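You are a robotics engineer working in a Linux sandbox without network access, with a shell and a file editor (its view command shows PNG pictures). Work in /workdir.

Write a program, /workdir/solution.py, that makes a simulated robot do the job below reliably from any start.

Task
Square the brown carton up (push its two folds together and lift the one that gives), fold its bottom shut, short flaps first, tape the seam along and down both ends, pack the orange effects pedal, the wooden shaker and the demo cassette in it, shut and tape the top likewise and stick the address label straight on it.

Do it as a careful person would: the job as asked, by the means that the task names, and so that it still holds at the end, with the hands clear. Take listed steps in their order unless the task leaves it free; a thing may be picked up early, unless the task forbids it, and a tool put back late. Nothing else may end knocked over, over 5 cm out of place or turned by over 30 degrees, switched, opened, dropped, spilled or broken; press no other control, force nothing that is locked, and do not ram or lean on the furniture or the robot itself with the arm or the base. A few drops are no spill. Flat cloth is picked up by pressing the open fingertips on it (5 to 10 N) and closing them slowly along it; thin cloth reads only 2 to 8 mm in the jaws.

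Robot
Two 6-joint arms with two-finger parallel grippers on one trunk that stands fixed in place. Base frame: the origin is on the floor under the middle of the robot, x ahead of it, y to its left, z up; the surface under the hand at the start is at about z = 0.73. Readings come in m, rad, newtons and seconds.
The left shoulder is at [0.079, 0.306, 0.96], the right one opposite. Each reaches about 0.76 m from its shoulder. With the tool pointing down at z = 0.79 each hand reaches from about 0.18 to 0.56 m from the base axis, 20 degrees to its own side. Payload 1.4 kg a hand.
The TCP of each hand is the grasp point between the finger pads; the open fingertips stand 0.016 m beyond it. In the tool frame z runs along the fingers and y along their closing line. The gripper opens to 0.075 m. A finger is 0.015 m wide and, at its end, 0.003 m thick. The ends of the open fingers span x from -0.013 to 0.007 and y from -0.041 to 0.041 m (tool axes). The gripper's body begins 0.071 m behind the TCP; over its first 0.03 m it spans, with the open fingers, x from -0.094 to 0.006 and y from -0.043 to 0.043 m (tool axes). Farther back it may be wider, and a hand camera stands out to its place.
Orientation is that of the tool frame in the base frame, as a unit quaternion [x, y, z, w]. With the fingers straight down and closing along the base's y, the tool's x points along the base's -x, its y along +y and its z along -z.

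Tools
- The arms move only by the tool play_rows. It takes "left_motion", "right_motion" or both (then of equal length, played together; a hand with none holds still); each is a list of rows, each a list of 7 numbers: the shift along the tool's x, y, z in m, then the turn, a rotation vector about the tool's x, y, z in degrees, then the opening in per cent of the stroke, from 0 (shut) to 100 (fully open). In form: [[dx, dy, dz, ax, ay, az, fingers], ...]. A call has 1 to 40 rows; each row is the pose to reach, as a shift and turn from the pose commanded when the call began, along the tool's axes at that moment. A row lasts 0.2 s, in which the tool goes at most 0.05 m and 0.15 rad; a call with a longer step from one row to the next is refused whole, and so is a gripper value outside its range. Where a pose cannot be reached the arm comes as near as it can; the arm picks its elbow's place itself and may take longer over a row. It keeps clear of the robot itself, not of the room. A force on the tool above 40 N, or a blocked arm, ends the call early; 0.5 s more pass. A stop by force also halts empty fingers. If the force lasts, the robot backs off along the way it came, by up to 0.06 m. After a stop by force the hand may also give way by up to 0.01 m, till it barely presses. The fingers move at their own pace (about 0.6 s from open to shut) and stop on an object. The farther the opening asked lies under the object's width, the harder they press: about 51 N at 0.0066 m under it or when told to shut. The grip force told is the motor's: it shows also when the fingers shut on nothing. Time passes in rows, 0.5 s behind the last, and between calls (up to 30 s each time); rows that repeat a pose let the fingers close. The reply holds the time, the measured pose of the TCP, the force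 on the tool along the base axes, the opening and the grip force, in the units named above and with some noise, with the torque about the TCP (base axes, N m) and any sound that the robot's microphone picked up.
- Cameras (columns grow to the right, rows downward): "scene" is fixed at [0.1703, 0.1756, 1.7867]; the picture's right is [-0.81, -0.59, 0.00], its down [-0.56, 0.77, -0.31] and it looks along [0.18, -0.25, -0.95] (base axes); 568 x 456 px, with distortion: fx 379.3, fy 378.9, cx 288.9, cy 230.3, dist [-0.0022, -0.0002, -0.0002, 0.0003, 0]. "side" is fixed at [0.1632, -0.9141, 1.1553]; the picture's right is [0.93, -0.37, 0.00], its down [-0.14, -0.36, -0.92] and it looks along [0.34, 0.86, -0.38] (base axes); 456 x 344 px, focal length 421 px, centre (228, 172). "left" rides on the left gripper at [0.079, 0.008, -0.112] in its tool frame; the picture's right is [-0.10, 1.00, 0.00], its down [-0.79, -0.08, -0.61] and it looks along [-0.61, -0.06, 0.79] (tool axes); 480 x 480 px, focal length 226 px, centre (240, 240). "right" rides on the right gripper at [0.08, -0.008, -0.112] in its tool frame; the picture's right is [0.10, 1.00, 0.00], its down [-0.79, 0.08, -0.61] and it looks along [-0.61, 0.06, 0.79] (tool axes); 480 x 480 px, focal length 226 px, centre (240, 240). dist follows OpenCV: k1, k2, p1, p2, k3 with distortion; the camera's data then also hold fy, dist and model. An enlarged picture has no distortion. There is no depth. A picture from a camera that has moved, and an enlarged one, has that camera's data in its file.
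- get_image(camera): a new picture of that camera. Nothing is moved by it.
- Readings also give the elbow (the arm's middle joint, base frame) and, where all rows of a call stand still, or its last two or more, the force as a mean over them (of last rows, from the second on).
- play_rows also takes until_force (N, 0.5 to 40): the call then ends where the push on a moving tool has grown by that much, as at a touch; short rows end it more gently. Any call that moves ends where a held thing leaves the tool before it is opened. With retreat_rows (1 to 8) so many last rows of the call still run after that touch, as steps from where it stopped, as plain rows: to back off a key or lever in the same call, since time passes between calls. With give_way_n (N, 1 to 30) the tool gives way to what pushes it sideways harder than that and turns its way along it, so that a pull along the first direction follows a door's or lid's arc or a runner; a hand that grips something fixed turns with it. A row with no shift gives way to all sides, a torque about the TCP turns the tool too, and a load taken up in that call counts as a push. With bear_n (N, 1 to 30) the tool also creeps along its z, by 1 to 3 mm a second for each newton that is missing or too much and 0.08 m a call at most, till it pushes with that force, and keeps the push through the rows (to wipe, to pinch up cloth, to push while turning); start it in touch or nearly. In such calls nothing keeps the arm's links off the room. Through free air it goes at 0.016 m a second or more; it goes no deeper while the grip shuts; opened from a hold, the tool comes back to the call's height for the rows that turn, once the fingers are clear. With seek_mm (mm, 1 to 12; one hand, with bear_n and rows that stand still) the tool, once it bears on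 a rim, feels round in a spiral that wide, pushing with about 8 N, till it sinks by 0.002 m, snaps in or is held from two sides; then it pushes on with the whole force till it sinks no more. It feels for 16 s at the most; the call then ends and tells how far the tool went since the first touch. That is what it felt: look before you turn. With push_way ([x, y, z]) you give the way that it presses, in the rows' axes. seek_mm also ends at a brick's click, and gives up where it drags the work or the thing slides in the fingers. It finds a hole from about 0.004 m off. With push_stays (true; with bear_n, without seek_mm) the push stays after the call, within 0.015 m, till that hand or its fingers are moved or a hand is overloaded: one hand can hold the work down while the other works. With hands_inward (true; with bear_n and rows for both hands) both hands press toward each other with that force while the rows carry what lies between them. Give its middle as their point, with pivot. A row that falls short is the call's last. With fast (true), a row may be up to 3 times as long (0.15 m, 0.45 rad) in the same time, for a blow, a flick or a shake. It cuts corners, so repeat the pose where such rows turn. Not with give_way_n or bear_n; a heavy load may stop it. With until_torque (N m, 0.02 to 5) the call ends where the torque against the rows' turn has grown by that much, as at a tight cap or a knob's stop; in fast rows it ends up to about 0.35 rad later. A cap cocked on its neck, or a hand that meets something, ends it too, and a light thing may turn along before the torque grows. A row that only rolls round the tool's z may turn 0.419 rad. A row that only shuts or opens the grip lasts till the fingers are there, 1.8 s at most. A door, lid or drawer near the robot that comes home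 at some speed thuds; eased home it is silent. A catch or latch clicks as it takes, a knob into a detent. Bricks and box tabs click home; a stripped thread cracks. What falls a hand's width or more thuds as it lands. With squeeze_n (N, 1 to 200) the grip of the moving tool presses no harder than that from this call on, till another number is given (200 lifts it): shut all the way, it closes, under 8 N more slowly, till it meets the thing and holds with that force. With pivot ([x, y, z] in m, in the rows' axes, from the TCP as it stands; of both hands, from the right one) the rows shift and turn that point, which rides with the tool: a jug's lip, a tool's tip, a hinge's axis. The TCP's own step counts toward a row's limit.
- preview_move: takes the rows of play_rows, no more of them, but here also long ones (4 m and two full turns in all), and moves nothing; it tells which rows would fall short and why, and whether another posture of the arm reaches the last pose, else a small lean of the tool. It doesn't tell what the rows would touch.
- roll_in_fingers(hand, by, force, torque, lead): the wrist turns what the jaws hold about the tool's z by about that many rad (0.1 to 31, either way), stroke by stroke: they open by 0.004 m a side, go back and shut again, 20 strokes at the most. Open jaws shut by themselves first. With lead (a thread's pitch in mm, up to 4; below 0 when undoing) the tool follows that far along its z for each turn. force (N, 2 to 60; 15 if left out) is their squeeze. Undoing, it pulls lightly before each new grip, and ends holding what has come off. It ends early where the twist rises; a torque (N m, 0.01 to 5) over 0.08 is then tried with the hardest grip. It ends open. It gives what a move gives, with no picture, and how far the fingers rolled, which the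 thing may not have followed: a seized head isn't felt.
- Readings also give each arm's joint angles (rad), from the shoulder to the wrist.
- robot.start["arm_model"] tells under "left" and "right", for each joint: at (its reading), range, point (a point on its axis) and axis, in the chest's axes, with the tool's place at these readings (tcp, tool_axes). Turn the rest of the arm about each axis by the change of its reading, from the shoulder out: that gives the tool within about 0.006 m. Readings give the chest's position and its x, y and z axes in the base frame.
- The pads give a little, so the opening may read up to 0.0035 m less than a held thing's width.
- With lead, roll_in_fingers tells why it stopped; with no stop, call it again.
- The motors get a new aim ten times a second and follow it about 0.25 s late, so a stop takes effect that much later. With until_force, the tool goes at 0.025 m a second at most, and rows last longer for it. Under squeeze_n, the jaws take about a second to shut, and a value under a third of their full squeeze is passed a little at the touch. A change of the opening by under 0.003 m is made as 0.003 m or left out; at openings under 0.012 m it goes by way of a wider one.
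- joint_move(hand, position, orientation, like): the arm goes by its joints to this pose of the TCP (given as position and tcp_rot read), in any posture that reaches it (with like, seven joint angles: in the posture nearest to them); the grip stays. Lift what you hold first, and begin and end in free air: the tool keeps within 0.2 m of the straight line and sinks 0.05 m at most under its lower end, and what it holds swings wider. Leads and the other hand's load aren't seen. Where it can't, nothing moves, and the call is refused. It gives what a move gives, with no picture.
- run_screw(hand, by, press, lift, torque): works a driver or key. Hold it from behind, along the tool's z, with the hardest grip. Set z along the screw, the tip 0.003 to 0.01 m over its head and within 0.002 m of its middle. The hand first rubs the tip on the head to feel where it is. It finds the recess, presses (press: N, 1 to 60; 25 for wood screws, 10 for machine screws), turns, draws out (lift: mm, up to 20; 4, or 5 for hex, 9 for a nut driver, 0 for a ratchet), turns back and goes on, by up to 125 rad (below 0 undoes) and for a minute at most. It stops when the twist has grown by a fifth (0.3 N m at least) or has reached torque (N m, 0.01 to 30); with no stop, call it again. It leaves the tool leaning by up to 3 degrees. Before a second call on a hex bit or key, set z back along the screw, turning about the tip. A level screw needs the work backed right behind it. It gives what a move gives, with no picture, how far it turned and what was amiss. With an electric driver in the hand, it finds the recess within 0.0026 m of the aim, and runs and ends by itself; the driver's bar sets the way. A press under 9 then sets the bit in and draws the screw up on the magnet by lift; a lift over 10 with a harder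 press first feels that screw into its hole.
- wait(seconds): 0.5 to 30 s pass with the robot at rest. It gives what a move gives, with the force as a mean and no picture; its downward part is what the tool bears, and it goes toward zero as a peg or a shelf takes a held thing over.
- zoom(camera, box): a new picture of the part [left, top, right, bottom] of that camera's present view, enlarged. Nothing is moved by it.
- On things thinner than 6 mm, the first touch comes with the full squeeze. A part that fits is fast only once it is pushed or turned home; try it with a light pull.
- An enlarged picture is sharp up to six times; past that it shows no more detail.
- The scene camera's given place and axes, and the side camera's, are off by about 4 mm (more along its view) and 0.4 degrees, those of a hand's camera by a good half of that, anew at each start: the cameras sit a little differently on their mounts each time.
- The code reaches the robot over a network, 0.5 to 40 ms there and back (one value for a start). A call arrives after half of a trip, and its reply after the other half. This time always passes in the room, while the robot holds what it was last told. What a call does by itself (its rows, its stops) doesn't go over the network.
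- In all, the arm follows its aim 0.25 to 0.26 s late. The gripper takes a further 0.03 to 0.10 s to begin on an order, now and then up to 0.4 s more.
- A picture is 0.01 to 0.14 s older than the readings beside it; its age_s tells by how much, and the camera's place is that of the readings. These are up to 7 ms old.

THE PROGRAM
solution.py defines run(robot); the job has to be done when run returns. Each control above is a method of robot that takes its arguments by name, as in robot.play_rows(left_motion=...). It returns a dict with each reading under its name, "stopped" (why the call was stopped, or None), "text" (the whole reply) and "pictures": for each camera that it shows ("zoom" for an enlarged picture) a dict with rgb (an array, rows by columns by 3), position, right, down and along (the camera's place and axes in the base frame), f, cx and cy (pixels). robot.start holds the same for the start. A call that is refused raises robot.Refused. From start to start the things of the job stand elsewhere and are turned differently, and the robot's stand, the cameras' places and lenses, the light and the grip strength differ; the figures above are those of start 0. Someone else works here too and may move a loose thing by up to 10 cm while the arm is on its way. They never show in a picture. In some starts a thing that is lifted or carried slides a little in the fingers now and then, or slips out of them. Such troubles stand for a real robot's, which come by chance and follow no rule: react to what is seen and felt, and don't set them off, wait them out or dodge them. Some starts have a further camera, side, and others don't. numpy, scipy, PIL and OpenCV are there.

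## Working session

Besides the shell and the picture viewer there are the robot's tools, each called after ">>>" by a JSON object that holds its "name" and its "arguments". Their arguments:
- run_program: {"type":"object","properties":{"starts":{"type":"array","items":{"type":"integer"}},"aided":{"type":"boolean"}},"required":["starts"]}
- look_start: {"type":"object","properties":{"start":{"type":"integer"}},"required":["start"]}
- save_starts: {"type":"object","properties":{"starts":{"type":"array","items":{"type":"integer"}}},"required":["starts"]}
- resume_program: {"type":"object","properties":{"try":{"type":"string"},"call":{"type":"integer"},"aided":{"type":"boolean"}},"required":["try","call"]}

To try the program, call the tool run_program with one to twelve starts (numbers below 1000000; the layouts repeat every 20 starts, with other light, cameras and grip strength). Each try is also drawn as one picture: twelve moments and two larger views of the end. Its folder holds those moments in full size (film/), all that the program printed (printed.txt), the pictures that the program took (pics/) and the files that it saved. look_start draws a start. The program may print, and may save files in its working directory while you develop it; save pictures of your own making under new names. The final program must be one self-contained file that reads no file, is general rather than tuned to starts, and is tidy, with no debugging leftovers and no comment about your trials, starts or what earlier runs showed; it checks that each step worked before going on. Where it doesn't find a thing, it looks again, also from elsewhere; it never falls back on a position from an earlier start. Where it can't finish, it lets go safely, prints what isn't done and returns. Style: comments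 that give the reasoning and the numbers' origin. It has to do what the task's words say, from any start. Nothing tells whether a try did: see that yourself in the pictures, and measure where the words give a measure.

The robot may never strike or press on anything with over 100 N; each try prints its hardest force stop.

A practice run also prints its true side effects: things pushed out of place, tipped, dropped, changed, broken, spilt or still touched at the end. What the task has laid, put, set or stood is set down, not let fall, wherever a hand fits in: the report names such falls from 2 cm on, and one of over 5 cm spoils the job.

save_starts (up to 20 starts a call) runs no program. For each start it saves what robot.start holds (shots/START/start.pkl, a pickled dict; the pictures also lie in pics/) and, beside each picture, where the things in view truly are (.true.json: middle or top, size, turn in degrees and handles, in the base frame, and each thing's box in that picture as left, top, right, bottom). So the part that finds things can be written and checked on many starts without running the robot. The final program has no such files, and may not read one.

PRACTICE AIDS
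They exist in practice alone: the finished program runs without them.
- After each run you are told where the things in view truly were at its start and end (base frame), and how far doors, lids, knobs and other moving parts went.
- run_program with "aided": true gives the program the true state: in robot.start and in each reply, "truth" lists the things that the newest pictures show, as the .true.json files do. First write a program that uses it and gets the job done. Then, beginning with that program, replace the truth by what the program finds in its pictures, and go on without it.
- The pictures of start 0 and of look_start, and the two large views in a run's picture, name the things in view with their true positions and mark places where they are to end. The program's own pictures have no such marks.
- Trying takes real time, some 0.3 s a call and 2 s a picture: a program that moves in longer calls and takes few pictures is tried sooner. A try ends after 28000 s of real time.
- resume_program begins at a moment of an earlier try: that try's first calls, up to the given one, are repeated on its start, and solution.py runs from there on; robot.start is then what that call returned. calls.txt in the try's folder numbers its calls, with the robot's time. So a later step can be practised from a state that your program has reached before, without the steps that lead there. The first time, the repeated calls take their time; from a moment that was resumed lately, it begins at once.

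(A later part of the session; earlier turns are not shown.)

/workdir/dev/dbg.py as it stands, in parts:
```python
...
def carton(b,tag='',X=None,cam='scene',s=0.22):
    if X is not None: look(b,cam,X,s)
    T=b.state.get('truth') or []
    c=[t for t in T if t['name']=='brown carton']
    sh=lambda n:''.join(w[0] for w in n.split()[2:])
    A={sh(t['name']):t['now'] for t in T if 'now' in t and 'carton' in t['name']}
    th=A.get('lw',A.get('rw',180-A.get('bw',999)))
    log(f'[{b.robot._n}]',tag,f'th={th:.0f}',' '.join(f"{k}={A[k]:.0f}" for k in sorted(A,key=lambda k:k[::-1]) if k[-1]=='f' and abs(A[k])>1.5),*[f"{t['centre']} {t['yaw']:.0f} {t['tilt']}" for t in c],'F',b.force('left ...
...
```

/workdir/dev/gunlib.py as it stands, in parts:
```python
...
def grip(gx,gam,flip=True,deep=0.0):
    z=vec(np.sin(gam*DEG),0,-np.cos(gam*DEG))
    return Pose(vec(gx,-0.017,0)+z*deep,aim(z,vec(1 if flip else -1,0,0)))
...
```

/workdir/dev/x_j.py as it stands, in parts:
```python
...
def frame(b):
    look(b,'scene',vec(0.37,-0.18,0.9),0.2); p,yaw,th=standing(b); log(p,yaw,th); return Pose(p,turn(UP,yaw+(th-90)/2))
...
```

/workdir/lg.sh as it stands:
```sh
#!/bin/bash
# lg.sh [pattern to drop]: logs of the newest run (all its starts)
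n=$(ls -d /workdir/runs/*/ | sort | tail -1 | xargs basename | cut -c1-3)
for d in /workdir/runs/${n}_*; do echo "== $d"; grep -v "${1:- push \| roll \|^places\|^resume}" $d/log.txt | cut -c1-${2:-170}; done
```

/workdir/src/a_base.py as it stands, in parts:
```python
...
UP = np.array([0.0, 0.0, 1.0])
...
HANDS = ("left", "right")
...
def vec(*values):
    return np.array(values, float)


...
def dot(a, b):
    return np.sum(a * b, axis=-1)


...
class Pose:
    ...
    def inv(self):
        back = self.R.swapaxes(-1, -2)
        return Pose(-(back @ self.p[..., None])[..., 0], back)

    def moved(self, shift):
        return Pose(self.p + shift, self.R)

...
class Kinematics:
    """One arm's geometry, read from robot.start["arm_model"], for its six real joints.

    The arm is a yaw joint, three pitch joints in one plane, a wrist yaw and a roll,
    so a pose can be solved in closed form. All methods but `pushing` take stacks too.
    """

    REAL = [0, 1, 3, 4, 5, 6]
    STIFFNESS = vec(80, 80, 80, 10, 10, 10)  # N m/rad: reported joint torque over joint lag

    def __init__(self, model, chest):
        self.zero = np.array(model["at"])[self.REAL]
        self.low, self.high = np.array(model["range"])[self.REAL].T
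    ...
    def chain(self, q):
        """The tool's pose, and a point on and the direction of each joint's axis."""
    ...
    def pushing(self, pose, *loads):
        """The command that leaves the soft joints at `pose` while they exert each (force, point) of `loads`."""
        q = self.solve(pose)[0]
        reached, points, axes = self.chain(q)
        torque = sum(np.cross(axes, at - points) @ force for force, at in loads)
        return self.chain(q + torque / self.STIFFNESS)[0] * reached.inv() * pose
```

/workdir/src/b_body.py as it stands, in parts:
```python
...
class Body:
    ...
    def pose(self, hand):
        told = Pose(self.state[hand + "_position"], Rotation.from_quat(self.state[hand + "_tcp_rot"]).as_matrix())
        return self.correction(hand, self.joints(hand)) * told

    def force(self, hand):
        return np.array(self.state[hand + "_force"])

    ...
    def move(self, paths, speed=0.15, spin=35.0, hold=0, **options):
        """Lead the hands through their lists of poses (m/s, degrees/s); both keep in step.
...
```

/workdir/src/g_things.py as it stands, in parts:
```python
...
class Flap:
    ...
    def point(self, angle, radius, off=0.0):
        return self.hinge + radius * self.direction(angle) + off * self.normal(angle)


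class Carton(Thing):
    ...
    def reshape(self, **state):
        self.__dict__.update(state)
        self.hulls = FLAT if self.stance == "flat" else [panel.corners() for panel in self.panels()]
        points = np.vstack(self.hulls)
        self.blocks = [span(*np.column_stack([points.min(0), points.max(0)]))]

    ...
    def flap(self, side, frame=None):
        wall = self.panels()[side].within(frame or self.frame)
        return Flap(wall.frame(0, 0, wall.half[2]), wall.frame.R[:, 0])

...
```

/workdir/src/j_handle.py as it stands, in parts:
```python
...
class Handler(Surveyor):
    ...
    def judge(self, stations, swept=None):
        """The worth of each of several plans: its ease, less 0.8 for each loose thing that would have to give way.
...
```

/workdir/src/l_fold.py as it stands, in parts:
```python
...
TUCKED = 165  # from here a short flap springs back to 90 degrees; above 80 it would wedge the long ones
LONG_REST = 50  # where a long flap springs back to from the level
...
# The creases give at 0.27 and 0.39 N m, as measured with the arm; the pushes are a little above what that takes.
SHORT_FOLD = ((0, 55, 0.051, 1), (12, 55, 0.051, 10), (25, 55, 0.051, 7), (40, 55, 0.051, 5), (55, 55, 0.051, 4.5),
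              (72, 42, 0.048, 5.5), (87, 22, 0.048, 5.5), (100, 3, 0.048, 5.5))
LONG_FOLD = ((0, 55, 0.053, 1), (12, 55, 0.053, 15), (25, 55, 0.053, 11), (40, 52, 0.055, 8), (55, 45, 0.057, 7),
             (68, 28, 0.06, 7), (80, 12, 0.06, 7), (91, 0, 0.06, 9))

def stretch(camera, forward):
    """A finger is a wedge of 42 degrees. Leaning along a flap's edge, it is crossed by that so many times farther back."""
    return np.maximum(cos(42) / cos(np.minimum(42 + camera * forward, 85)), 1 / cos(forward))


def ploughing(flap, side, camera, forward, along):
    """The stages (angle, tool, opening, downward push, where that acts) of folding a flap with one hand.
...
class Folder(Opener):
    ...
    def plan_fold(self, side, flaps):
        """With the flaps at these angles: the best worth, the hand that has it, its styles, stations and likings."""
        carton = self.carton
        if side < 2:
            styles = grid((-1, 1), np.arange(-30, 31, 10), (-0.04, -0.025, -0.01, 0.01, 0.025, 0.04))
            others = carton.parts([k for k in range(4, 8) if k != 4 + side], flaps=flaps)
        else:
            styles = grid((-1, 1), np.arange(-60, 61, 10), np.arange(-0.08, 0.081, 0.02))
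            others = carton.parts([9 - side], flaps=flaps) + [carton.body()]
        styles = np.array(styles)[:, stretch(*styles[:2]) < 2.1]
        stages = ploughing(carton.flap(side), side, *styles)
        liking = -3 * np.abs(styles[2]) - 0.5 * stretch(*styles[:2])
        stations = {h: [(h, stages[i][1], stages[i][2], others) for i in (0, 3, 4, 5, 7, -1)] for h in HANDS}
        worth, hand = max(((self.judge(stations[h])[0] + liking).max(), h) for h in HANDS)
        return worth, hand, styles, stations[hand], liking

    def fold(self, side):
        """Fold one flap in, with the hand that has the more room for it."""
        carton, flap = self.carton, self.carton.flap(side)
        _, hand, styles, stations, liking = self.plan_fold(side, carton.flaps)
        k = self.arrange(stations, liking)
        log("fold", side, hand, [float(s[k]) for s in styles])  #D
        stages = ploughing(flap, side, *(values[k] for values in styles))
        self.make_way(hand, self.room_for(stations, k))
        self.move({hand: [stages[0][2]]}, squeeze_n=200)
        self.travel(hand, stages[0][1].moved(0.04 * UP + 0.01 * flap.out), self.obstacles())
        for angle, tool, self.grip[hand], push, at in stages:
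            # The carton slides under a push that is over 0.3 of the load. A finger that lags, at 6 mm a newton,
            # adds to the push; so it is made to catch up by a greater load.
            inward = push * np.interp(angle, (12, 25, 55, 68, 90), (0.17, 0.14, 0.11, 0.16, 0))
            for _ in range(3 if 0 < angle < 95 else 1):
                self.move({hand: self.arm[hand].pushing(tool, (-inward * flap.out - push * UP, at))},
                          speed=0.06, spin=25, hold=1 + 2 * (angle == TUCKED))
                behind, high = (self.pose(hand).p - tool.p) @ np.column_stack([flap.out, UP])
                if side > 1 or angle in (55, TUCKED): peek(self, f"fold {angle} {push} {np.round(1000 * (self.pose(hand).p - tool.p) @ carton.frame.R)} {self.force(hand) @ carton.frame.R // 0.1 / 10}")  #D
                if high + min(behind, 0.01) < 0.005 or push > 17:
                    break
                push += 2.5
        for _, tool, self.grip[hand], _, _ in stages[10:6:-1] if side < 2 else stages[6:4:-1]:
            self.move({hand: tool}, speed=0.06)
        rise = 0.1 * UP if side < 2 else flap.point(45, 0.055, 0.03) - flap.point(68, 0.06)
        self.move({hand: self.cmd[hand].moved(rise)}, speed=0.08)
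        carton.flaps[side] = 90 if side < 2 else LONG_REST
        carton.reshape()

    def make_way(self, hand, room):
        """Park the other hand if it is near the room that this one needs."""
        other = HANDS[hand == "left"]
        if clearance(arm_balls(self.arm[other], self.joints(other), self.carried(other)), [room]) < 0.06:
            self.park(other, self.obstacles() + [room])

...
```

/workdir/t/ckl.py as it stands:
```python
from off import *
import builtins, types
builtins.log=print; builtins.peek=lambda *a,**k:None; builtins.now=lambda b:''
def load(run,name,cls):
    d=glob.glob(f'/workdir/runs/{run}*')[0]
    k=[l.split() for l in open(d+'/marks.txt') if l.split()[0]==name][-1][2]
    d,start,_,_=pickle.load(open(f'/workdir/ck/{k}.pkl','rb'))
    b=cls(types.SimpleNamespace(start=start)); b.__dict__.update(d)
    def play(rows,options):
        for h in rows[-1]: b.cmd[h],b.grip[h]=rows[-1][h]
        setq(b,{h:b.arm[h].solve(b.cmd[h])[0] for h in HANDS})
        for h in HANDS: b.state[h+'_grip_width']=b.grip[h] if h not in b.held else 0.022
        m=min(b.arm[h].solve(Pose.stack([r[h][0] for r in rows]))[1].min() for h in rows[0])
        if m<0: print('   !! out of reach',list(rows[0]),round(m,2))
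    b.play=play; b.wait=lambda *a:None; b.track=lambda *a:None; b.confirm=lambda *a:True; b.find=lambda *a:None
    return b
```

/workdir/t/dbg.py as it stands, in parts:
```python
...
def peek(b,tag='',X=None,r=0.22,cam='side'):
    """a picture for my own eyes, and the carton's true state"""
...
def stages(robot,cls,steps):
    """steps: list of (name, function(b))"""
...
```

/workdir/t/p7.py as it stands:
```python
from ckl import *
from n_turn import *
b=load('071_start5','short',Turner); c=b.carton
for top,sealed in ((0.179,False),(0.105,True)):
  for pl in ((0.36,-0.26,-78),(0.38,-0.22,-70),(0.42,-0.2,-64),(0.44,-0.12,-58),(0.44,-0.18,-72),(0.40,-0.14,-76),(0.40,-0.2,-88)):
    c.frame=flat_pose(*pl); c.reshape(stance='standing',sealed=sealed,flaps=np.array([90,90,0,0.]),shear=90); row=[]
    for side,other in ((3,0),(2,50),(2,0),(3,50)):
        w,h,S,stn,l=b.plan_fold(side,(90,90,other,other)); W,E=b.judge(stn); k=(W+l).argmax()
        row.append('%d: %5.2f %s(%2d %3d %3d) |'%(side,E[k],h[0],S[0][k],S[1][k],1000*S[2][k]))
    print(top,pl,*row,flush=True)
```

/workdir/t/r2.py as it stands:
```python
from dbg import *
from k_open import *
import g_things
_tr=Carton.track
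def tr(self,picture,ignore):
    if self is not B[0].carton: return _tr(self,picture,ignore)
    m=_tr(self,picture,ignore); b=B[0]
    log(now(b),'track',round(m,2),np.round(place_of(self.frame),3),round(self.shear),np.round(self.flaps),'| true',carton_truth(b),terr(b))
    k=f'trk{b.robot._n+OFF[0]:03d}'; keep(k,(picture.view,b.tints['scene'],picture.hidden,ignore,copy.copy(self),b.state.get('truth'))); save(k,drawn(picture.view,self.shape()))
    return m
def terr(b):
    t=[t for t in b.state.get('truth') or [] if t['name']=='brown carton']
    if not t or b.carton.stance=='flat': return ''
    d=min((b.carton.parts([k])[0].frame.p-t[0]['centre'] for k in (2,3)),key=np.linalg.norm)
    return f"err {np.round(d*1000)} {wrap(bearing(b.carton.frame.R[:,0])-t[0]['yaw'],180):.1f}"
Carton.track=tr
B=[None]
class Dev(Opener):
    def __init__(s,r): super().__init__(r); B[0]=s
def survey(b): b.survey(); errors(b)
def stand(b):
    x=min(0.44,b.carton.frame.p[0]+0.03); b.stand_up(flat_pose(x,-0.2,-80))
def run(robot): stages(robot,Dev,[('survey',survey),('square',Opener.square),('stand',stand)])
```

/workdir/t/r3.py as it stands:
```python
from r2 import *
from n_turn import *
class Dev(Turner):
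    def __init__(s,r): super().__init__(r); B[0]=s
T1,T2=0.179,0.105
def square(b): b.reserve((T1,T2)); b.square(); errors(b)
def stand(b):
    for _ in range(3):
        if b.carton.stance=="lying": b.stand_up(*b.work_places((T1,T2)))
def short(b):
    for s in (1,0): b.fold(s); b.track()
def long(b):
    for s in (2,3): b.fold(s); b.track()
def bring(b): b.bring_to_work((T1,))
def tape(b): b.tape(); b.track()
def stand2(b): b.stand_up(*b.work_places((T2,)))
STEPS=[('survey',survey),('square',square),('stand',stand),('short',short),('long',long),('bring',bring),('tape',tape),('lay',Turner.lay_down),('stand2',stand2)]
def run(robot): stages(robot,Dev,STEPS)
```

```bash
cd /workdir; ./lg.sh
```

```text
== /workdir/runs/074_start5
arrange 63 1.0 1.6 [1.0, 1.0, 1.0, 1.0, 1.0, 1.0]
fold 2 left [-1.0, 50.0, -0.08]
[167 t=253] peek fold 0 1 [-1. -2. -6.] [ 0.6  0.  -0.1] th=87 lbf=93 rbf=86 [0.367, -0.194, 0.856] -73 90
[169 t=255] peek fold 12 15 [ -4.   2. -12.] [-0.6 -1.4 13.4] th=87 fbf=12 lbf=92 rbf=86 btf=2 [0.369, -0.192, 0.857] -73 90
[171 t=257] peek fold 25 11 [-3. -7. -6.] [ 0.1 -2.6  9.9] th=87 fbf=15 lbf=92 rbf=86 btf=5 ftf=-3 [0.372, -0.192, 0.856] -73 90
[173 t=258] peek fold 40 8 [-3. -5. -6.] [ 0.2 -1.3  6.5] th=87 fbf=34 lbf=88 rbf=86 btf=4 ftf=-3 [0.372, -0.192, 0.856] -73 90
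[175 t=259] peek fold 55 7 [ -4.  -3. -10.] [-0.4 -1.6  5.7] th=87 fbf=53 lbf=89 rbf=86 btf=4 ftf=-2 [0.371, -0.192, 0.856] -73 90
[177 t=261] peek fold 68 7 [ -3. -12.  -1.] [ 0.5 -1.6  7.6] th=88 fbf=56 lbf=89 rbf=86 btf=5 ftf=-2 [0.373, -0.192, 0.856] -73 90
[179 t=262] peek fold 68 9.5 [ -4. -10.  -6.] [-0.3 -2.1  8.4] th=87 fbf=64 lbf=89 rbf=87 btf=5 ftf=-2 [0.373, -0.192, 0.856] -73 90
[181 t=263] peek fold 80 7 [ -5.  -4. -10.] [-0.5  0.5  6.4] th=87 fbf=90 lbf=90 rbf=90 btf=3 [0.37, -0.193, 0.856] -73 90
[183 t=265] peek fold 91 9 [-0. -1. -0.] [-0.5  0.1  9.3] th=87 fbf=90 lbf=90 rbf=90 btf=3 [0.37, -0.193, 0.856] -73 90
[188 t=273] track 0.99 [  0.443  -0.173 -73.098] 87 [90. 90. 50.  0.] | true th=87 fbf=49 lbf=90 rbf=89 [0.37, -0.193, 0.856] -73 90 err [-2.  2.  1.] -0.1
arrange 31 0.51 1.21 [1.0, 0.97, 0.51, 0.54, 0.51, 0.51]
fold 3 right [-1.0, 10.0, 1.3877787807814457e-17]
[192 t=285] peek fold 0 1 [ 2. -1. -1.] [ 0.8 -0.1  0.8] th=87 fbf=49 lbf=90 rbf=89 btf=2 [0.37, -0.193, 0.856] -73 90
[193 t=289]   !! stopped in row 14 (right hand): the arm was blocked (hand on something outside); the commanded pose is now the
[194 t=289] peek fold 12 15 [4. 1. 3.] [-0.5 -0.4  0.8] th=87 fbf=49 lbf=89 rbf=87 [0.357, -0.195, 0.856] -74 90
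[195 t=292]   !! stopped in row 12 (right hand): the arm was blocked (hand on something outside); the commanded pose is now the
[196 t=292] peek fold 25 11 [ 4.  5. 11.] [-0.8 -1.  -0.1] th=88 fbf=49 lbf=89 rbf=86 [0.343, -0.198, 0.856] -75 90
[197 t=296]   !! stopped in row 13 (right hand): the arm was blocked (hand on something outside); the commanded pose is now the
[198 t=296] peek fold 25 13.5 [ 5. -2.  9.] [ 0.2 -0.6  0.4] th=88 fbf=49 lbf=89 rbf=86 [0.342, -0.198, 0.856] -75 90
[199 t=300]   !! stopped in row 15 (right hand): the arm was blocked (hand on something outside); the commanded pose is now the
[200 t=300] peek fold 25 16.0 [ 6. -4.  6.] [ 0.8 -0.8  1.1] th=88 fbf=49 lbf=89 rbf=86 [0.342, -0.198, 0.856] -75 90
[201 t=303]   !! stopped in row 10 (right hand): the arm was blocked (hand on something outside); the commanded pose is now the
[202 t=303] peek fold 40 8 [ 6. 11. 21.] [ 0.6  1.1 -1.2] th=88 fbf=49 lbf=89 rbf=86 [0.336, -0.199, 0.856] -75 90
[203 t=307]   !! stopped in row 12 (right hand): the arm was blocked (hand on something outside); the commanded pose is now the
[204 t=307] peek fold 40 10.5 [ 7.  7. 22.] [ 0.1 -0.1  0.9] th=88 fbf=49 lbf=89 rbf=86 [0.336, -0.199, 0.856] -75 90
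[205 t=310]   !! stopped in row 13 (right hand): the arm was blocked (hand on something outside); the commanded pose is now the
[206 t=310] peek fold 40 13.0 [ 8.  5. 21.] [-0.1 -1.3 -0.4] th=88 fbf=49 lbf=89 rbf=86 [0.335, -0.199, 0.856] -75 90
[207 t=314]   !! stopped in row 10 (right hand): the arm was blocked (hand on something outside); the commanded pose is now the
[208 t=314] peek fold 55 7 [ 9. 19. 38.] [-0.3  0.4  0.2] th=88 fbf=49 lbf=89 rbf=86 [0.335, -0.2, 0.856] -75 90
[209 t=317]   !! stopped in row 12 (right hand): the arm was blocked (hand on something outside); the commanded pose is now the
[210 t=317] peek fold 55 9.5 [11. 17. 38.] [ 0.7 -0.2  0.5] th=88 fbf=49 lbf=89 rbf=86 [0.335, -0.2, 0.856] -75 90
[211 t=321]   !! stopped in row 13 (right hand): the arm was blocked (hand on something outside); the commanded pose is now the
[212 t=321] peek fold 55 12.0 [12. 15. 38.] [ 0.5 -1.9 -0.3] th=88 fbf=49 lbf=89 rbf=86 [0.334, -0.2, 0.856] -75 90
[213 t=324]   !! stopped in row 10 (right hand): the arm was blocked (hand on something outside); the commanded pose is now the
[214 t=324] peek fold 68 7 [13. 32. 47.] [-0.3 -0.3  0.5] th=88 fbf=49 lbf=89 rbf=86 [0.333, -0.2, 0.856] -75 90
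[215 t=328]   !! stopped in row 12 (right hand): the arm was blocked (hand on something outside); the commanded pose is now the
[216 t=328] peek fold 68 9.5 [15. 28. 45.] [0.1 0.5 0.1] th=88 fbf=49 lbf=89 rbf=86 [0.333, -0.2, 0.856] -75 90
[217 t=331]   !! stopped in row 13 (right hand): the arm was blocked (hand on something outside); the commanded pose is now the
[218 t=331] peek fold 68 12.0 [17. 24. 45.] [-0.2 -0.7  0.4] th=88 fbf=49 lbf=89 rbf=86 [0.333, -0.2, 0.856] -75 90
[220 t=334] peek fold 80 7 [ -4. -33. -29.] [ 0.2 -0.5  1.9] th=88 bbf=2 fbf=48 lbf=88 rbf=86 [0.248, -0.207, 0.846] -80 82
[222 t=335] peek fold 91 9 [ -5. -27. -32.] [ 0.3 -1.5  0.8] th=89 fbf=48 lbf=87 rbf=86 [0.258, -0.205, 0.851] -78 88
[227 t=341] track 0.42 [  0.443  -0.173 -73.098] 87 [90. 90. 50. 50.] | true th=89 fbf=48 lbf=87 rbf=86 [0.26, -0.206, 0.851] -78 88 err [108.  15.   6.] 4.9
[230 t=344] track 0.89 [  0.334  -0.19  -78.497] 89 [90. 90. 50. 50.] | true th=89 fbf=48 lbf=87 rbf=86 [0.26, -0.206, 0.851] -78 88 err [-1.  2.  6.] -0.5
MARK long call 231 t=346 real 79
arrange 12 0.96 1.56 [0.96, 1.0, 1.0, 1.0]
drag [  0.3341  -0.1902 -78.4975] [  0.42  -0.22 -66.  ] 3 -1 0
[241 t=368] track 0.77 [  0.42  -0.22 -66.  ] 89 [90. 90. 50. 50.] | true th=88 fbf=49 lbf=88 rbf=86 ftf=-2 [0.284, -0.188, 0.852] -83 88 err [ 65. -62.   5.] 17.0
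[244 t=370] track 0.77 [  0.364  -0.179 -80.162] 90 [90. 90. 50. 50.] | true th=88 fbf=49 lbf=88 rbf=86 [0.284, -0.188, 0.852] -83 88 err [ 4. -5.  5.] 2.8
nt call last):
  File "/workdir/t/dbg.py", line 79, in stages
    try: s(b)
         ~^^^
  File "/workdir/t/r3.py", line 14, in bring
    def bring(b): b.bring_to_work((T1,))
                  ~~~~~~~~~~~~~~~^^^^^^^
  File "/workdir/src/n_turn.py", line 55, in bring_to_work
    self.drag(frames, worth)
    ~~~~~~~~~^^^^^^^^^^^^^^^
  File "/workdir/src/l_fold.py", line 123, in drag
    self.track()
    ~~~~~~~~~~^^
  File "/workdir/src/h_survey.py", line 102, in track
    raise Failed("the carton does not lie or stand as it should")
a_base.Failed: the carton does not lie or stand as it should

[245 t=370] peek failed th=88 fbf=49 lbf=88 rbf=86 [0.284, -0.188, 0.852] -83 88
```

```bash
cd /workdir; cat > t/p8.py <<'E'
from ckl import *
from n_turn import *
b=load('071_start5','short',Turner); c=b.carton
for side,h,S in ((2,'left',(-1,50,-0.08)),(2,'left',(-1,40,-0.04)),(3,'right',(-1,10,0)),(3,'right',(1,30,0.02)),(3,'right',(1,20,0)),(3,'left',(1,-40,0.08)),(3,'right',(-1,50,0.02)),(0,'right',(1,0,0)),(1,'right',(1,0,0))):
    f=c.flap(side); a,tool,_,push,at=ploughing(f,side,*map(np.array,S))[1]
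    C=np.array([(b.arm[h].pushing(tool,(F,at))(tool.inv()(at))-at)@np.column_stack([-f.out,f.along,-UP]) for F in (-f.out,f.along,-UP)])*1000
    P=b.arm[h].pushing(tool,(-15*UP-2.5*f.out,at))
    print(side,h,S,'gap',np.round(tool.gap(P),3),'C',np.round(C,1).tolist())
E
cd t; timeout 300 python3 p8.py; grep -n "blocked" ../runs/074_start5/calls.txt | head -2 | cut -c1-600
```

```text
2 left (-1, 50, -0.08) gap [0.091 0.314] C [[5.6, 0.6, 0.1], [0.6, 2.3, -1.7], [0.1, -1.7, 6.1]]
2 left (-1, 40, -0.04) gap [0.094 0.276] C [[5.5, 0.3, 0.8], [0.3, 2.5, -1.0], [0.8, -1.1, 6.1]]
3 right (-1, 10, 0) gap [0.151 0.504] C [[2.8, -0.2, 3.9], [-0.2, 5.5, 0.0], [4.0, 0.0, 8.5]]
3 right (1, 30, 0.02) gap [0.098 0.323] C [[3.2, 1.6, 1.4], [1.6, 4.4, -0.8], [1.5, -0.8, 5.9]]
3 right (1, 20, 0) gap [0.107 0.353] C [[3.2, 1.4, 2.1], [1.4, 4.7, -0.6], [2.2, -0.6, 6.1]]
3 left (1, -40, 0.08) gap [0.149 0.471] C [[4.8, -2.2, 1.8], [-2.2, 4.4, 2.8], [1.8, 3.0, 9.3]]
3 right (-1, 50, 0.02) gap [0.105 0.389] C [[3.3, 1.4, 1.9], [1.4, 4.5, -0.8], [2.0, -0.8, 5.9]]
0 right (1, 0, 0) gap [0.071 0.194] C [[3.5, -0.7, 1.4], [-0.7, 4.6, -0.6], [1.4, -0.5, 3.8]]
1 right (1, 0, 0) gap [0.073 0.273] C [[3.5, 0.4, 1.2], [0.4, 4.6, -1.5], [1.2, -1.5, 4.1]]
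```

```bash
cd /workdir; python3 - <<'P'
s=open('src/a_base.py').read()
s=s.replace("torque = sum(np.cross(axes, at - points) @ force for force, at in loads)","torque = sum(dot(np.cross(axes, at[..., None, :] - points), force[..., None, :]) for force, at in loads)")
s=s.replace("All methods but `pushing` take stacks too.","All methods take stacks too.")
s=s.replace('''        return self.chain(q + torque / self.STIFFNESS)[0] * reached.inv() * pose
''','''        return self.chain(q + torque / self.STIFFNESS)[0] * reached.inv() * pose

    def strength(self, pose):
        """How hard the fingers can press down at a pose: the robot takes an arm that lags by 0.1 m for blocked."""
        return 0.92 / np.linalg.norm(self.pushing(pose, (-10 * UP, pose.p)).p - pose.p, axis=-1)
''')
open('src/a_base.py','w').write(s)
s=open('src/l_fold.py').read()
s=s.replace("((0, 55, 0.051, 1), (12,","((0, 55, 0.051, 5), (12,").replace("((0, 55, 0.053, 1), (12, 55, 0.053, 15), (25, 55, 0.053, 11), (40, 52, 0.055, 8), (55, 45, 0.057, 7),\n             (68, 28, 0.06, 7),","((0, 55, 0.053, 7), (12, 55, 0.053, 13.5), (25, 55, 0.053, 11.5), (40, 52, 0.055, 8), (55, 45, 0.057, 7),\n             (68, 28, 0.06, 8),")
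s=s.replace('''        liking = -3 * np.abs(styles[2]) - 0.5 * stretch(*styles[:2])
        stations = {h: [(h, stages[i][1], stages[i][2], others) for i in (0, 3, 4, 5, 7, -1)] for h in HANDS}
        worth, hand = max(((self.judge(stations[h])[0] + liking).max(), h) for h in HANDS)
        return worth, hand, styles, stations[hand], liking
''','''        stations = {h: [(h, stages[i][1], stages[i][2], others) for i in (0, 3, 4, 5, 7, -1)] for h in HANDS}
        liking = {h: -3 * np.abs(styles[2]) - 0.5 * stretch(*styles[:2])
                  + 0.25 * np.minimum(self.arm[h].strength(stages[1][1]) - stages[1][3] - 2.5, 0) for h in HANDS}
        worth, hand = max(((self.judge(stations[h])[0] + liking[h]).max(), h) for h in HANDS)
        return worth, hand, styles, stations[hand], liking[hand]
''')
a=s.index("        for angle, tool, self.grip[hand], push, at in stages:"); b=s.index("    def make_way")
s=s[:a]+'''        self.move({hand: stages[0][1]}, speed=0.08)
        done = all(self.plough(hand, flap, *stage) for stage in stages)
        if done:
            for _, tool, self.grip[hand], _, _ in stages[10:6:-1] if side < 2 else stages[6:4:-1]:
                self.move({hand: tool}, speed=0.06)
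        rise = 0.1 * UP if side < 2 or not done else flap.point(45, 0.055, 0.03) - flap.point(68, 0.06)
        self.move({hand: [self.pose(hand), self.pose(hand).moved(rise)]}, speed=0.08)
        carton.flaps[side] = 90 if side < 2 else LONG_REST
        carton.reshape()
        return done

    def plough(self, hand, flap, angle, tool, opening, push, at):
        """One stage of a fold. False if the flap doesn't come along.

        The carton slides under a sideways push of 0.3 of its load. A hand that lags adds to that push, so it is
        made to catch up by a greater load.
        """
        self.grip[hand], slant = opening, np.interp(angle, (0, 12, 25, 55, 68, 90), (0.05, 0.19, 0.14, 0.11, 0.18, 0))
        for push in np.minimum(push + vec(0, 2, 4), self.arm[hand].strength(tool)):
            stopped = self.move({hand: self.arm[hand].pushing(tool, (-push * (UP + slant * flap.out), at))},
                                speed=0.08, spin=25, hold=1 + 2 * (angle == TUCKED))
            behind, high = (self.pose(hand).p - tool.p) @ np.column_stack([flap.out, UP])
            if opening == 0 or angle in (55, TUCKED): peek(self, f"fold {angle} {push:.0f} {np.round(1000 * (self.pose(hand).p - tool.p) @ self.carton.frame.R)} {self.force(hand) @ self.carton.frame.R // 0.1 / 10}")  #D
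            if stopped and "blocked" in stopped:
                return False
            if not 0 < angle < 95 or high + min(behind, 0.01) < 0.005:
                break
        return high < (0.008 if 85 < angle < 95 else 0.02)

'''+s[b:]
open('src/l_fold.py','w').write(s)
P
cd t; timeout 300 python3 p7.py
```

```text
0.179 (0.36, -0.26, -78) 3:  0.57 r( 1  20   0) | 2:  0.46 l(-1  40 -80) | 2:  0.36 l(-1  40 -80) | 3:  0.44 r( 1  10 -80) |
0.179 (0.38, -0.22, -70) 3:  0.57 r( 1  20   0) | 2:  0.37 l(-1  30 -80) | 2:  0.36 l(-1  40 -80) | 3:  0.43 r(-1 -20  80) |
0.179 (0.42, -0.2, -64) 3:  0.32 r( 1  20   0) | 2:  0.37 l(-1  30 -80) | 2:  0.20 l(-1  30 -80) | 3:  0.24 r( 1  10 -60) |
0.179 (0.44, -0.12, -58) 3:  0.20 l( 1 -20  80) | 2:  0.34 l(-1  30 -39) | 2:  0.36 l(-1  40 -80) | 3:  0.46 l( 1 -20  80) |
0.179 (0.44, -0.18, -72) 3:  0.44 r( 1  20   0) | 2:  0.46 l(-1  40 -80) | 2:  0.83 l(-1  50 -80) | 3:  0.31 r( 1  10 -60) |
0.179 (0.4, -0.14, -76) 3:  0.31 r(-1 -20   0) | 2:  0.46 l(-1  40 -80) | 2:  0.83 l(-1  50 -80) | 3:  0.43 r( 1  20 -80) |
0.179 (0.4, -0.2, -88) 3:  0.48 r(-1 -20 -19) | 2:  0.46 l(-1  50 -80) | 2:  0.83 l(-1  50 -80) | 3:  0.31 r(-1 -10  60) |
0.105 (0.36, -0.26, -78) 3:  0.57 r( 1  20   0) | 2:  0.46 l(-1  40 -80) | 2:  0.36 l(-1  40 -80) | 3:  0.44 r( 1  10 -80) |
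0.105 (0.38, -0.22, -70) 3:  0.57 r( 1  20   0) | 2:  0.37 l(-1  30 -80) | 2:  0.36 l(-1  40 -80) | 3:  0.44 r( 1  10 -80) |
0.105 (0.42, -0.2, -64) 3:  0.57 r( 1  20 -19) | 2:  0.37 l(-1  30 -80) | 2:  0.20 l(-1  30 -80) | 3:  0.43 r( 1  20 -80) |
0.105 (0.44, -0.12, -58) 3:  0.18 l( 1 -10  80) | 2:  0.46 l(-1  20 -60) | 2:  0.36 l(-1  40 -80) | 3:  0.52 l( 1 -10  80) |
0.105 (0.44, -0.18, -72) 3:  0.78 r(-1 -20  80) | 2:  0.46 l(-1  40 -80) | 2:  0.83 l(-1  50 -80) | 3:  0.43 r( 1  20 -80) |
0.105 (0.4, -0.14, -76) 3:  0.57 r(-1 -20  20) | 2:  0.34 l(-1  30 -60) | 2:  0.83 l(-1  50 -80) | 3:  0.52 l( 1 -10  80) |
0.105 (0.4, -0.2, -88) 3:  0.57 r(-1 -20   0) | 2:  0.46 l(-1  50 -80) | 2:  0.83 l(-1  50 -80) | 3:  0.44 r(-1 -10  80) |
```

```bash
cd /workdir; sed -i 's/- stages\[1\]\[3\] - 2.5, 0)/- stages[1][3] - 0.5, 0)/' src/l_fold.py; sed -i 's/for s in (2,3): b.fold(s); b.track()/for s in (2,3): log("done",b.fold(s)); b.track()/' t/r3.py
```

```text
(no output)
```

>>> {"name": "resume_program", "arguments": {"try": "071_start5", "call": 163, "aided": true}}

```text
start 5: the program ran to its end; ended at 333 s after 65 calls; force stops 0; side effects: none; picture: runs/075_start5/film.png
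truly, at the start (base frame, m): brown carton middle [0.475, -0.085, 0.732], turned -90.0 degrees; orange effects pedal middle [0.336, 0.144, 0.749], turned 178.0 degrees; brown carton inside top [0.43, -0.085, 0.808], turned -90.0 degrees; wooden shaker middle [0.465, 0.149, 0.748], turned -112.0 degrees; demo cassette middle [0.665, -0.16, 0.765], turned -88.0 degrees; address label middle [0.6, 0.155, 0.805], turned -90.0 degrees; woofer middle [0.415, 0.465, 0.759], turned -90.0 degrees; brass thumb nut middle [0.395, 0.563, 0.737], turned -90.0 degrees; brown carton front bottom flap middle [0.386, -0.085, 0.732], turned to 0.0 degrees (shut 90.0, open 0.0); brown carton left bottom flap middle [0.39, -0.055, 0.738], turned to 0.0 degrees (shut 90.0, open 0.0); brown carton back bottom flap middle [0.386, -0.235, 0.741], turned to 0.0 degrees (shut 90.0, open 0.0); woofer ring middle [0.415, 0.345, 0.735], turned -90.0 degrees; brown carton right bottom flap middle [0.39, -0.265, 0.734], turned to -0.0 degrees (shut 90.0, open 0.0); brown carton left wall middle [0.475, -0.055, 0.738], turned to 2.0 degrees (shut 90.0, open 0.0); brown carton back wall middle [0.475, -0.235, 0.741], turned to 178.0 degrees (shut 90.0, open 0.0); brown carton right wall middle [0.475, -0.265, 0.734], turned to 2.0 degrees (shut 90.0, open 0.0)
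truly, at the end (base frame, m): brown carton middle [0.345, -0.251, 0.856], turned -66.0 degrees; orange effects pedal middle [0.336, 0.144, 0.749], turned 178.0 degrees; brown carton inside top [0.415, -0.22, 0.901], turned -66.0 degrees; wooden shaker middle [0.465, 0.149, 0.748], turned -112.0 degrees; demo cassette middle [0.665, -0.16, 0.765], turned -88.0 degrees; address label middle [0.6, 0.155, 0.805], turned -90.0 degrees; brown carton front bottom flap middle [0.371, -0.239, 0.932], turned to 49.3 degrees (shut 90.0, open 0.0); brown carton right bottom flap middle [0.445, -0.284, 0.905], turned to 88.1 degrees (shut 90.0, open 0.0); brown carton right wall middle [0.459, -0.319, 0.856], turned to 88.4 degrees (shut 90.0, open 0.0); brown carton back bottom flap middle [0.462, -0.203, 0.933], turned to 46.5 degrees (shut 90.0, open 0.0); brown carton left bottom flap middle [0.387, -0.159, 0.904], turned to 88.2 degrees (shut 90.0, open 0.0); brown carton right top flap middle [0.459, -0.319, 0.772], turned to 0.0 degrees (shut 90.0, open 0.0); brown carton back wall middle [0.487, -0.192, 0.856], turned to 91.6 degrees (shut 90.0, open 0.0); brown carton front top flap middle [0.346, -0.25, 0.768], turned to 1.5 degrees (shut 90.0, open 0.0); brown carton left wall middle [0.373, -0.124, 0.856], turned to 88.4 degrees (shut 90.0, open 0.0); woofer ring middle [0.415, 0.345, 0.735], turned -90.0 degrees
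truly, parts that move: brown carton front bottom flap turns from 90 (shut) to 0 (open) degrees: 0 at the start, 0 to 90.3 on the way, 49.3 at the end; brown carton left bottom flap turns from 90 (shut) to 0 (open) degrees: 0 at the start, 0 to 92.6 on the way, 88.2 at the end; brown carton back bottom flap turns from 90 (shut) to 0 (open) degrees: 0 at the start, -1.4 to 90.3 on the way, 46.5 at the end; brown carton right bottom flap turns from 90 (shut) to 0 (open) degrees: -0 at the start, -0 to 90 on the way, 88.1 at the end; brown carton left wall turns from 90 (shut) to 0 (open) degrees: 2 at the start, 2 to 88.4 on the way, 88.4 at the end; brown carton back wall turns from 90 (shut) to 0 (open) degrees: 178 at the start, 91.6 to 178 on the way, 91.6 at the end; brown carton right wall turns from 90 (shut) to 0 (open) degrees: 2 at the start, 2 to 88.4 on the way, 88.4 at the end; brown carton front top flap turns from 90 (shut) to 0 (open) degrees: 1.1 at the start, -2.9 to 8.5 on the way, 1.5 at the end
```

```bash
cd /workdir; ./lg.sh
```

```text
== /workdir/runs/075_start5
arrange 63 1.0 1.6 [1.0, 1.0, 1.0, 1.0, 1.0, 1.0]
fold 2 left [-1.0, 50.0, -0.08]
[168 t=254] peek fold 0 7 [-2. -2. -9.] [-0.4 -0.2  5.9] th=87 lbf=93 rbf=86 [0.366, -0.194, 0.857] -73 90
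[170 t=256] peek fold 12 14 [ -3.   2. -12.] [ 0.1 -1.6 11.8] th=87 fbf=12 lbf=92 rbf=86 btf=3 [0.369, -0.192, 0.857] -73 90
[172 t=257] peek fold 25 12 [-2. -5. -8.] [ 0.2 -1.8 10.3] th=87 fbf=18 lbf=88 rbf=86 btf=4 ftf=-3 [0.371, -0.192, 0.856] -73 90
[174 t=258] peek fold 40 8 [-3. -4. -7.] [-1.4 -1.8  6.5] th=88 fbf=35 lbf=88 rbf=86 btf=4 ftf=-2 [0.371, -0.192, 0.856] -73 90
[176 t=259] peek fold 55 7 [ -4.  -4. -10.] [ 0.3 -1.2  5. ] th=88 fbf=53 lbf=89 rbf=86 btf=4 ftf=-2 [0.371, -0.192, 0.857] -73 90
[178 t=261] peek fold 68 8 [ -4. -12.  -4.] [-0.3 -2.4  8.4] th=88 fbf=59 lbf=89 rbf=86 btf=5 ftf=-3 [0.373, -0.191, 0.856] -73 90
[180 t=262] peek fold 68 10 [-5. -9. -8.] [ 1.4 -0.2  8.8] th=87 fbf=67 lbf=89 rbf=87 btf=6 ftf=-3 [0.373, -0.191, 0.856] -73 90
[182 t=263] peek fold 80 7 [ -4.  -3. -10.] [0.6 0.7 6.8] th=87 fbf=90 lbf=90 rbf=90 btf=3 [0.37, -0.192, 0.856] -73 90
[184 t=265] peek fold 91 9 [1. 0. 0.] [0.2 0.7 9.3] th=87 fbf=90 lbf=90 rbf=90 btf=3 [0.37, -0.192, 0.856] -73 90
done True
[189 t=273] track 0.99 [  0.443  -0.173 -73.386] 87 [90. 90. 50.  0.] | true th=87 fbf=49 lbf=89 rbf=86 [0.37, -0.192, 0.856] -73 90 err [-1.  1.  1.] -0.4
arrange 145 0.31 1.05 [1.0, 0.93, 0.35, 0.35, 0.31, 0.31]
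fold 3 right [1.0, 10.0, -0.06]
[194 t=282] peek fold 0 7 [ 1. -3. -4.] [-1.7 -1.3  6.1] th=87 fbf=49 lbf=89 rbf=86 btf=2 [0.37, -0.192, 0.857] -73 90
[196 t=284] peek fold 12 12 [ 1. -1. -6.] [-0.4  1.4 11.8] th=88 bbf=6 fbf=49 lbf=89 rbf=87 [0.367, -0.193, 0.856] -73 90
[198 t=285] peek fold 25 12 [ 1.  3. -2.] [-0.6  3.3 10.8] th=88 bbf=14 fbf=49 lbf=89 rbf=87 btf=-2 ftf=3 [0.365, -0.194, 0.856] -74 90
[200 t=286] peek fold 40 8 [1. 9. 8.] [-0.5  3.2  8.8] th=88 bbf=16 fbf=49 lbf=88 rbf=87 btf=-4 ftf=8 [0.356, -0.197, 0.856] -74 90
[202 t=287] peek fold 40 10 [1. 9. 7.] [-1.   2.5 10.3] th=88 bbf=17 fbf=49 lbf=88 rbf=87 btf=-4 ftf=8 [0.356, -0.197, 0.856] -74 90
[204 t=288] peek fold 40 12 [ 1.  2. -0.] [ 0.  -0.2 12.3] th=88 bbf=31 fbf=49 lbf=88 rbf=88 btf=4 [0.366, -0.195, 0.857] -74 90
[206 t=289] peek fold 55 7 [ 1. -6. -9.] [-1.1  1.5  4.7] th=88 bbf=56 fbf=49 lbf=88 rbf=88 ftf=3 [0.362, -0.197, 0.856] -73 90
[208 t=291] peek fold 68 8 [ 0. -5. -9.] [-0.4  0.8  4.7] th=88 bbf=69 fbf=49 lbf=88 rbf=89 ftf=4 [0.357, -0.198, 0.856] -74 90
[210 t=292] peek fold 80 7 [ 1. -2. -4.] [-0.8 -0.8  4.4] th=88 bbf=78 fbf=49 lbf=88 rbf=89 ftf=4 [0.357, -0.198, 0.856] -74 90
[212 t=294] peek fold 91 9 [ 2. -0. -4.] [-1.3 -0.9  6.7] th=88 bbf=90 fbf=49 lbf=90 rbf=90 ftf=3 [0.359, -0.198, 0.856] -74 90
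done True
[217 t=300] track 0.94 [  0.432  -0.178 -73.328] 93 [90. 90. 50. 50.] | true th=88 bbf=46 fbf=49 lbf=88 rbf=88 ftf=2 [0.358, -0.198, 0.856] -74 90 err [ 2. -6.  1.] 0.7
MARK long call 218 t=302 real 47
arrange 12 1.0 1.6 [1.0, 1.0, 1.0, 1.0]
drag [  0.4322  -0.1779 -73.3276] [  0.42  -0.22 -66.  ] 3 -1 0
[227 t=326] track 0.97 [  0.415  -0.221 -66.41 ] 89 [90. 90. 50. 50.] | true th=88 bbf=46 fbf=49 lbf=88 rbf=88 [0.345, -0.251, 0.856] -66 90 err [-1.  1.  1.] -0.4
MARK bring call 228 t=333 real 29
```

```bash
cd /workdir; cat > t/r4.py <<'E'
from r3 import *
def run(robot): stages(robot,Dev,STEPS[:7])
E
```

```text
(no output)
```

>>> {"name": "resume_program", "arguments": {"try": "075_start5", "call": 228, "aided": true}}

```text
start 5: the program ran to its end; ended at 450 s after 70 calls; force stops 0; side effects: pk carton back bottom is still touched; pk gun is still touched; picture: runs/076_start5/film.png
truly, at the start (base frame, m): brown carton middle [0.475, -0.085, 0.732], turned -90.0 degrees; orange effects pedal middle [0.336, 0.144, 0.749], turned 178.0 degrees; brown carton inside top [0.43, -0.085, 0.808], turned -90.0 degrees; wooden shaker middle [0.465, 0.149, 0.748], turned -112.0 degrees; demo cassette middle [0.665, -0.16, 0.765], turned -88.0 degrees; address label middle [0.6, 0.155, 0.805], turned -90.0 degrees; woofer middle [0.415, 0.465, 0.759], turned -90.0 degrees; brass thumb nut middle [0.395, 0.563, 0.737], turned -90.0 degrees; brown carton front bottom flap middle [0.386, -0.085, 0.732], turned to 0.0 degrees (shut 90.0, open 0.0); brown carton left bottom flap middle [0.39, -0.055, 0.738], turned to 0.0 degrees (shut 90.0, open 0.0); brown carton back bottom flap middle [0.386, -0.235, 0.741], turned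 to 0.0 degrees (shut 90.0, open 0.0); woofer ring middle [0.415, 0.345, 0.735], turned -90.0 degrees; brown carton right bottom flap middle [0.39, -0.265, 0.734], turned to -0.0 degrees (shut 90.0, open 0.0); brown carton left wall middle [0.475, -0.055, 0.738], turned to 2.0 degrees (shut 90.0, open 0.0); brown carton back wall middle [0.475, -0.235, 0.741], turned to 178.0 degrees (shut 90.0, open 0.0); brown carton right wall middle [0.475, -0.265, 0.734], turned to 2.0 degrees (shut 90.0, open 0.0)
truly, at the end (base frame, m): brown carton middle [0.345, -0.251, 0.856], turned -66.0 degrees; orange effects pedal middle [0.336, 0.144, 0.749], turned 178.0 degrees; brown carton inside top [0.415, -0.22, 0.901], turned -66.0 degrees; wooden shaker middle [0.465, 0.149, 0.748], turned -112.0 degrees; demo cassette middle [0.665, -0.16, 0.765], turned -88.0 degrees; address label middle [0.6, 0.155, 0.805], turned -90.0 degrees; brown carton left bottom flap middle [0.388, -0.159, 0.903], turned to 90.0 degrees (shut 90.0, open 0.0); red tape gun middle [0.334, -0.024, 0.997], turned -67.0 degrees; brown carton left wall middle [0.373, -0.124, 0.856], turned to 88.4 degrees (shut 90.0, open 0.0); brown carton back bottom flap middle [0.452, -0.208, 0.907], turned to 90.3 degrees (shut 90.0, open 0.0); brown carton back wall middle [0.487, -0.192, 0.856], turned to 91.6 degrees (shut 90.0, open 0.0); brown carton front bottom flap middle [0.38, -0.236, 0.907], turned to 90.2 degrees (shut 90.0, open 0.0); brown carton left top flap middle [0.373, -0.124, 0.771], turned to -0.0 degrees (shut 90.0, open 0.0); brown carton right bottom flap middle [0.445, -0.284, 0.903], turned to 90.0 degrees (shut 90.0, open 0.0); brown carton right wall middle [0.46, -0.319, 0.856],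 turned to 88.4 degrees (shut 90.0, open 0.0); brown carton front top flap middle [0.346, -0.251, 0.768], turned to 1.2 degrees (shut 90.0, open 0.0)
truly, parts that move: brown carton front bottom flap turns from 90 (shut) to 0 (open) degrees: 0 at the start, 0 to 90.3 on the way, 90.2 at the end; brown carton left bottom flap turns from 90 (shut) to 0 (open) degrees: 0 at the start, 0 to 92.6 on the way, 90 at the end; brown carton back bottom flap turns from 90 (shut) to 0 (open) degrees: 0 at the start, -1.4 to 90.3 on the way, 90.3 at the end; brown carton right bottom flap turns from 90 (shut) to 0 (open) degrees: -0 at the start, -0 to 90.1 on the way, 90 at the end; brown carton left wall turns from 90 (shut) to 0 (open) degrees: 2 at the start, 2 to 88.4 on the way, 88.4 at the end; brown carton back wall turns from 90 (shut) to 0 (open) degrees: 178 at the start, 91.6 to 178 on the way, 91.6 at the end; brown carton right wall turns from 90 (shut) to 0 (open) degrees: 2 at the start, 2 to 88.4 on the way, 88.4 at the end; brown carton front top flap turns from 90 (shut) to 0 (open) degrees: 1.1 at the start, -2.9 to 8.5 on the way, 1.2 at the end
```

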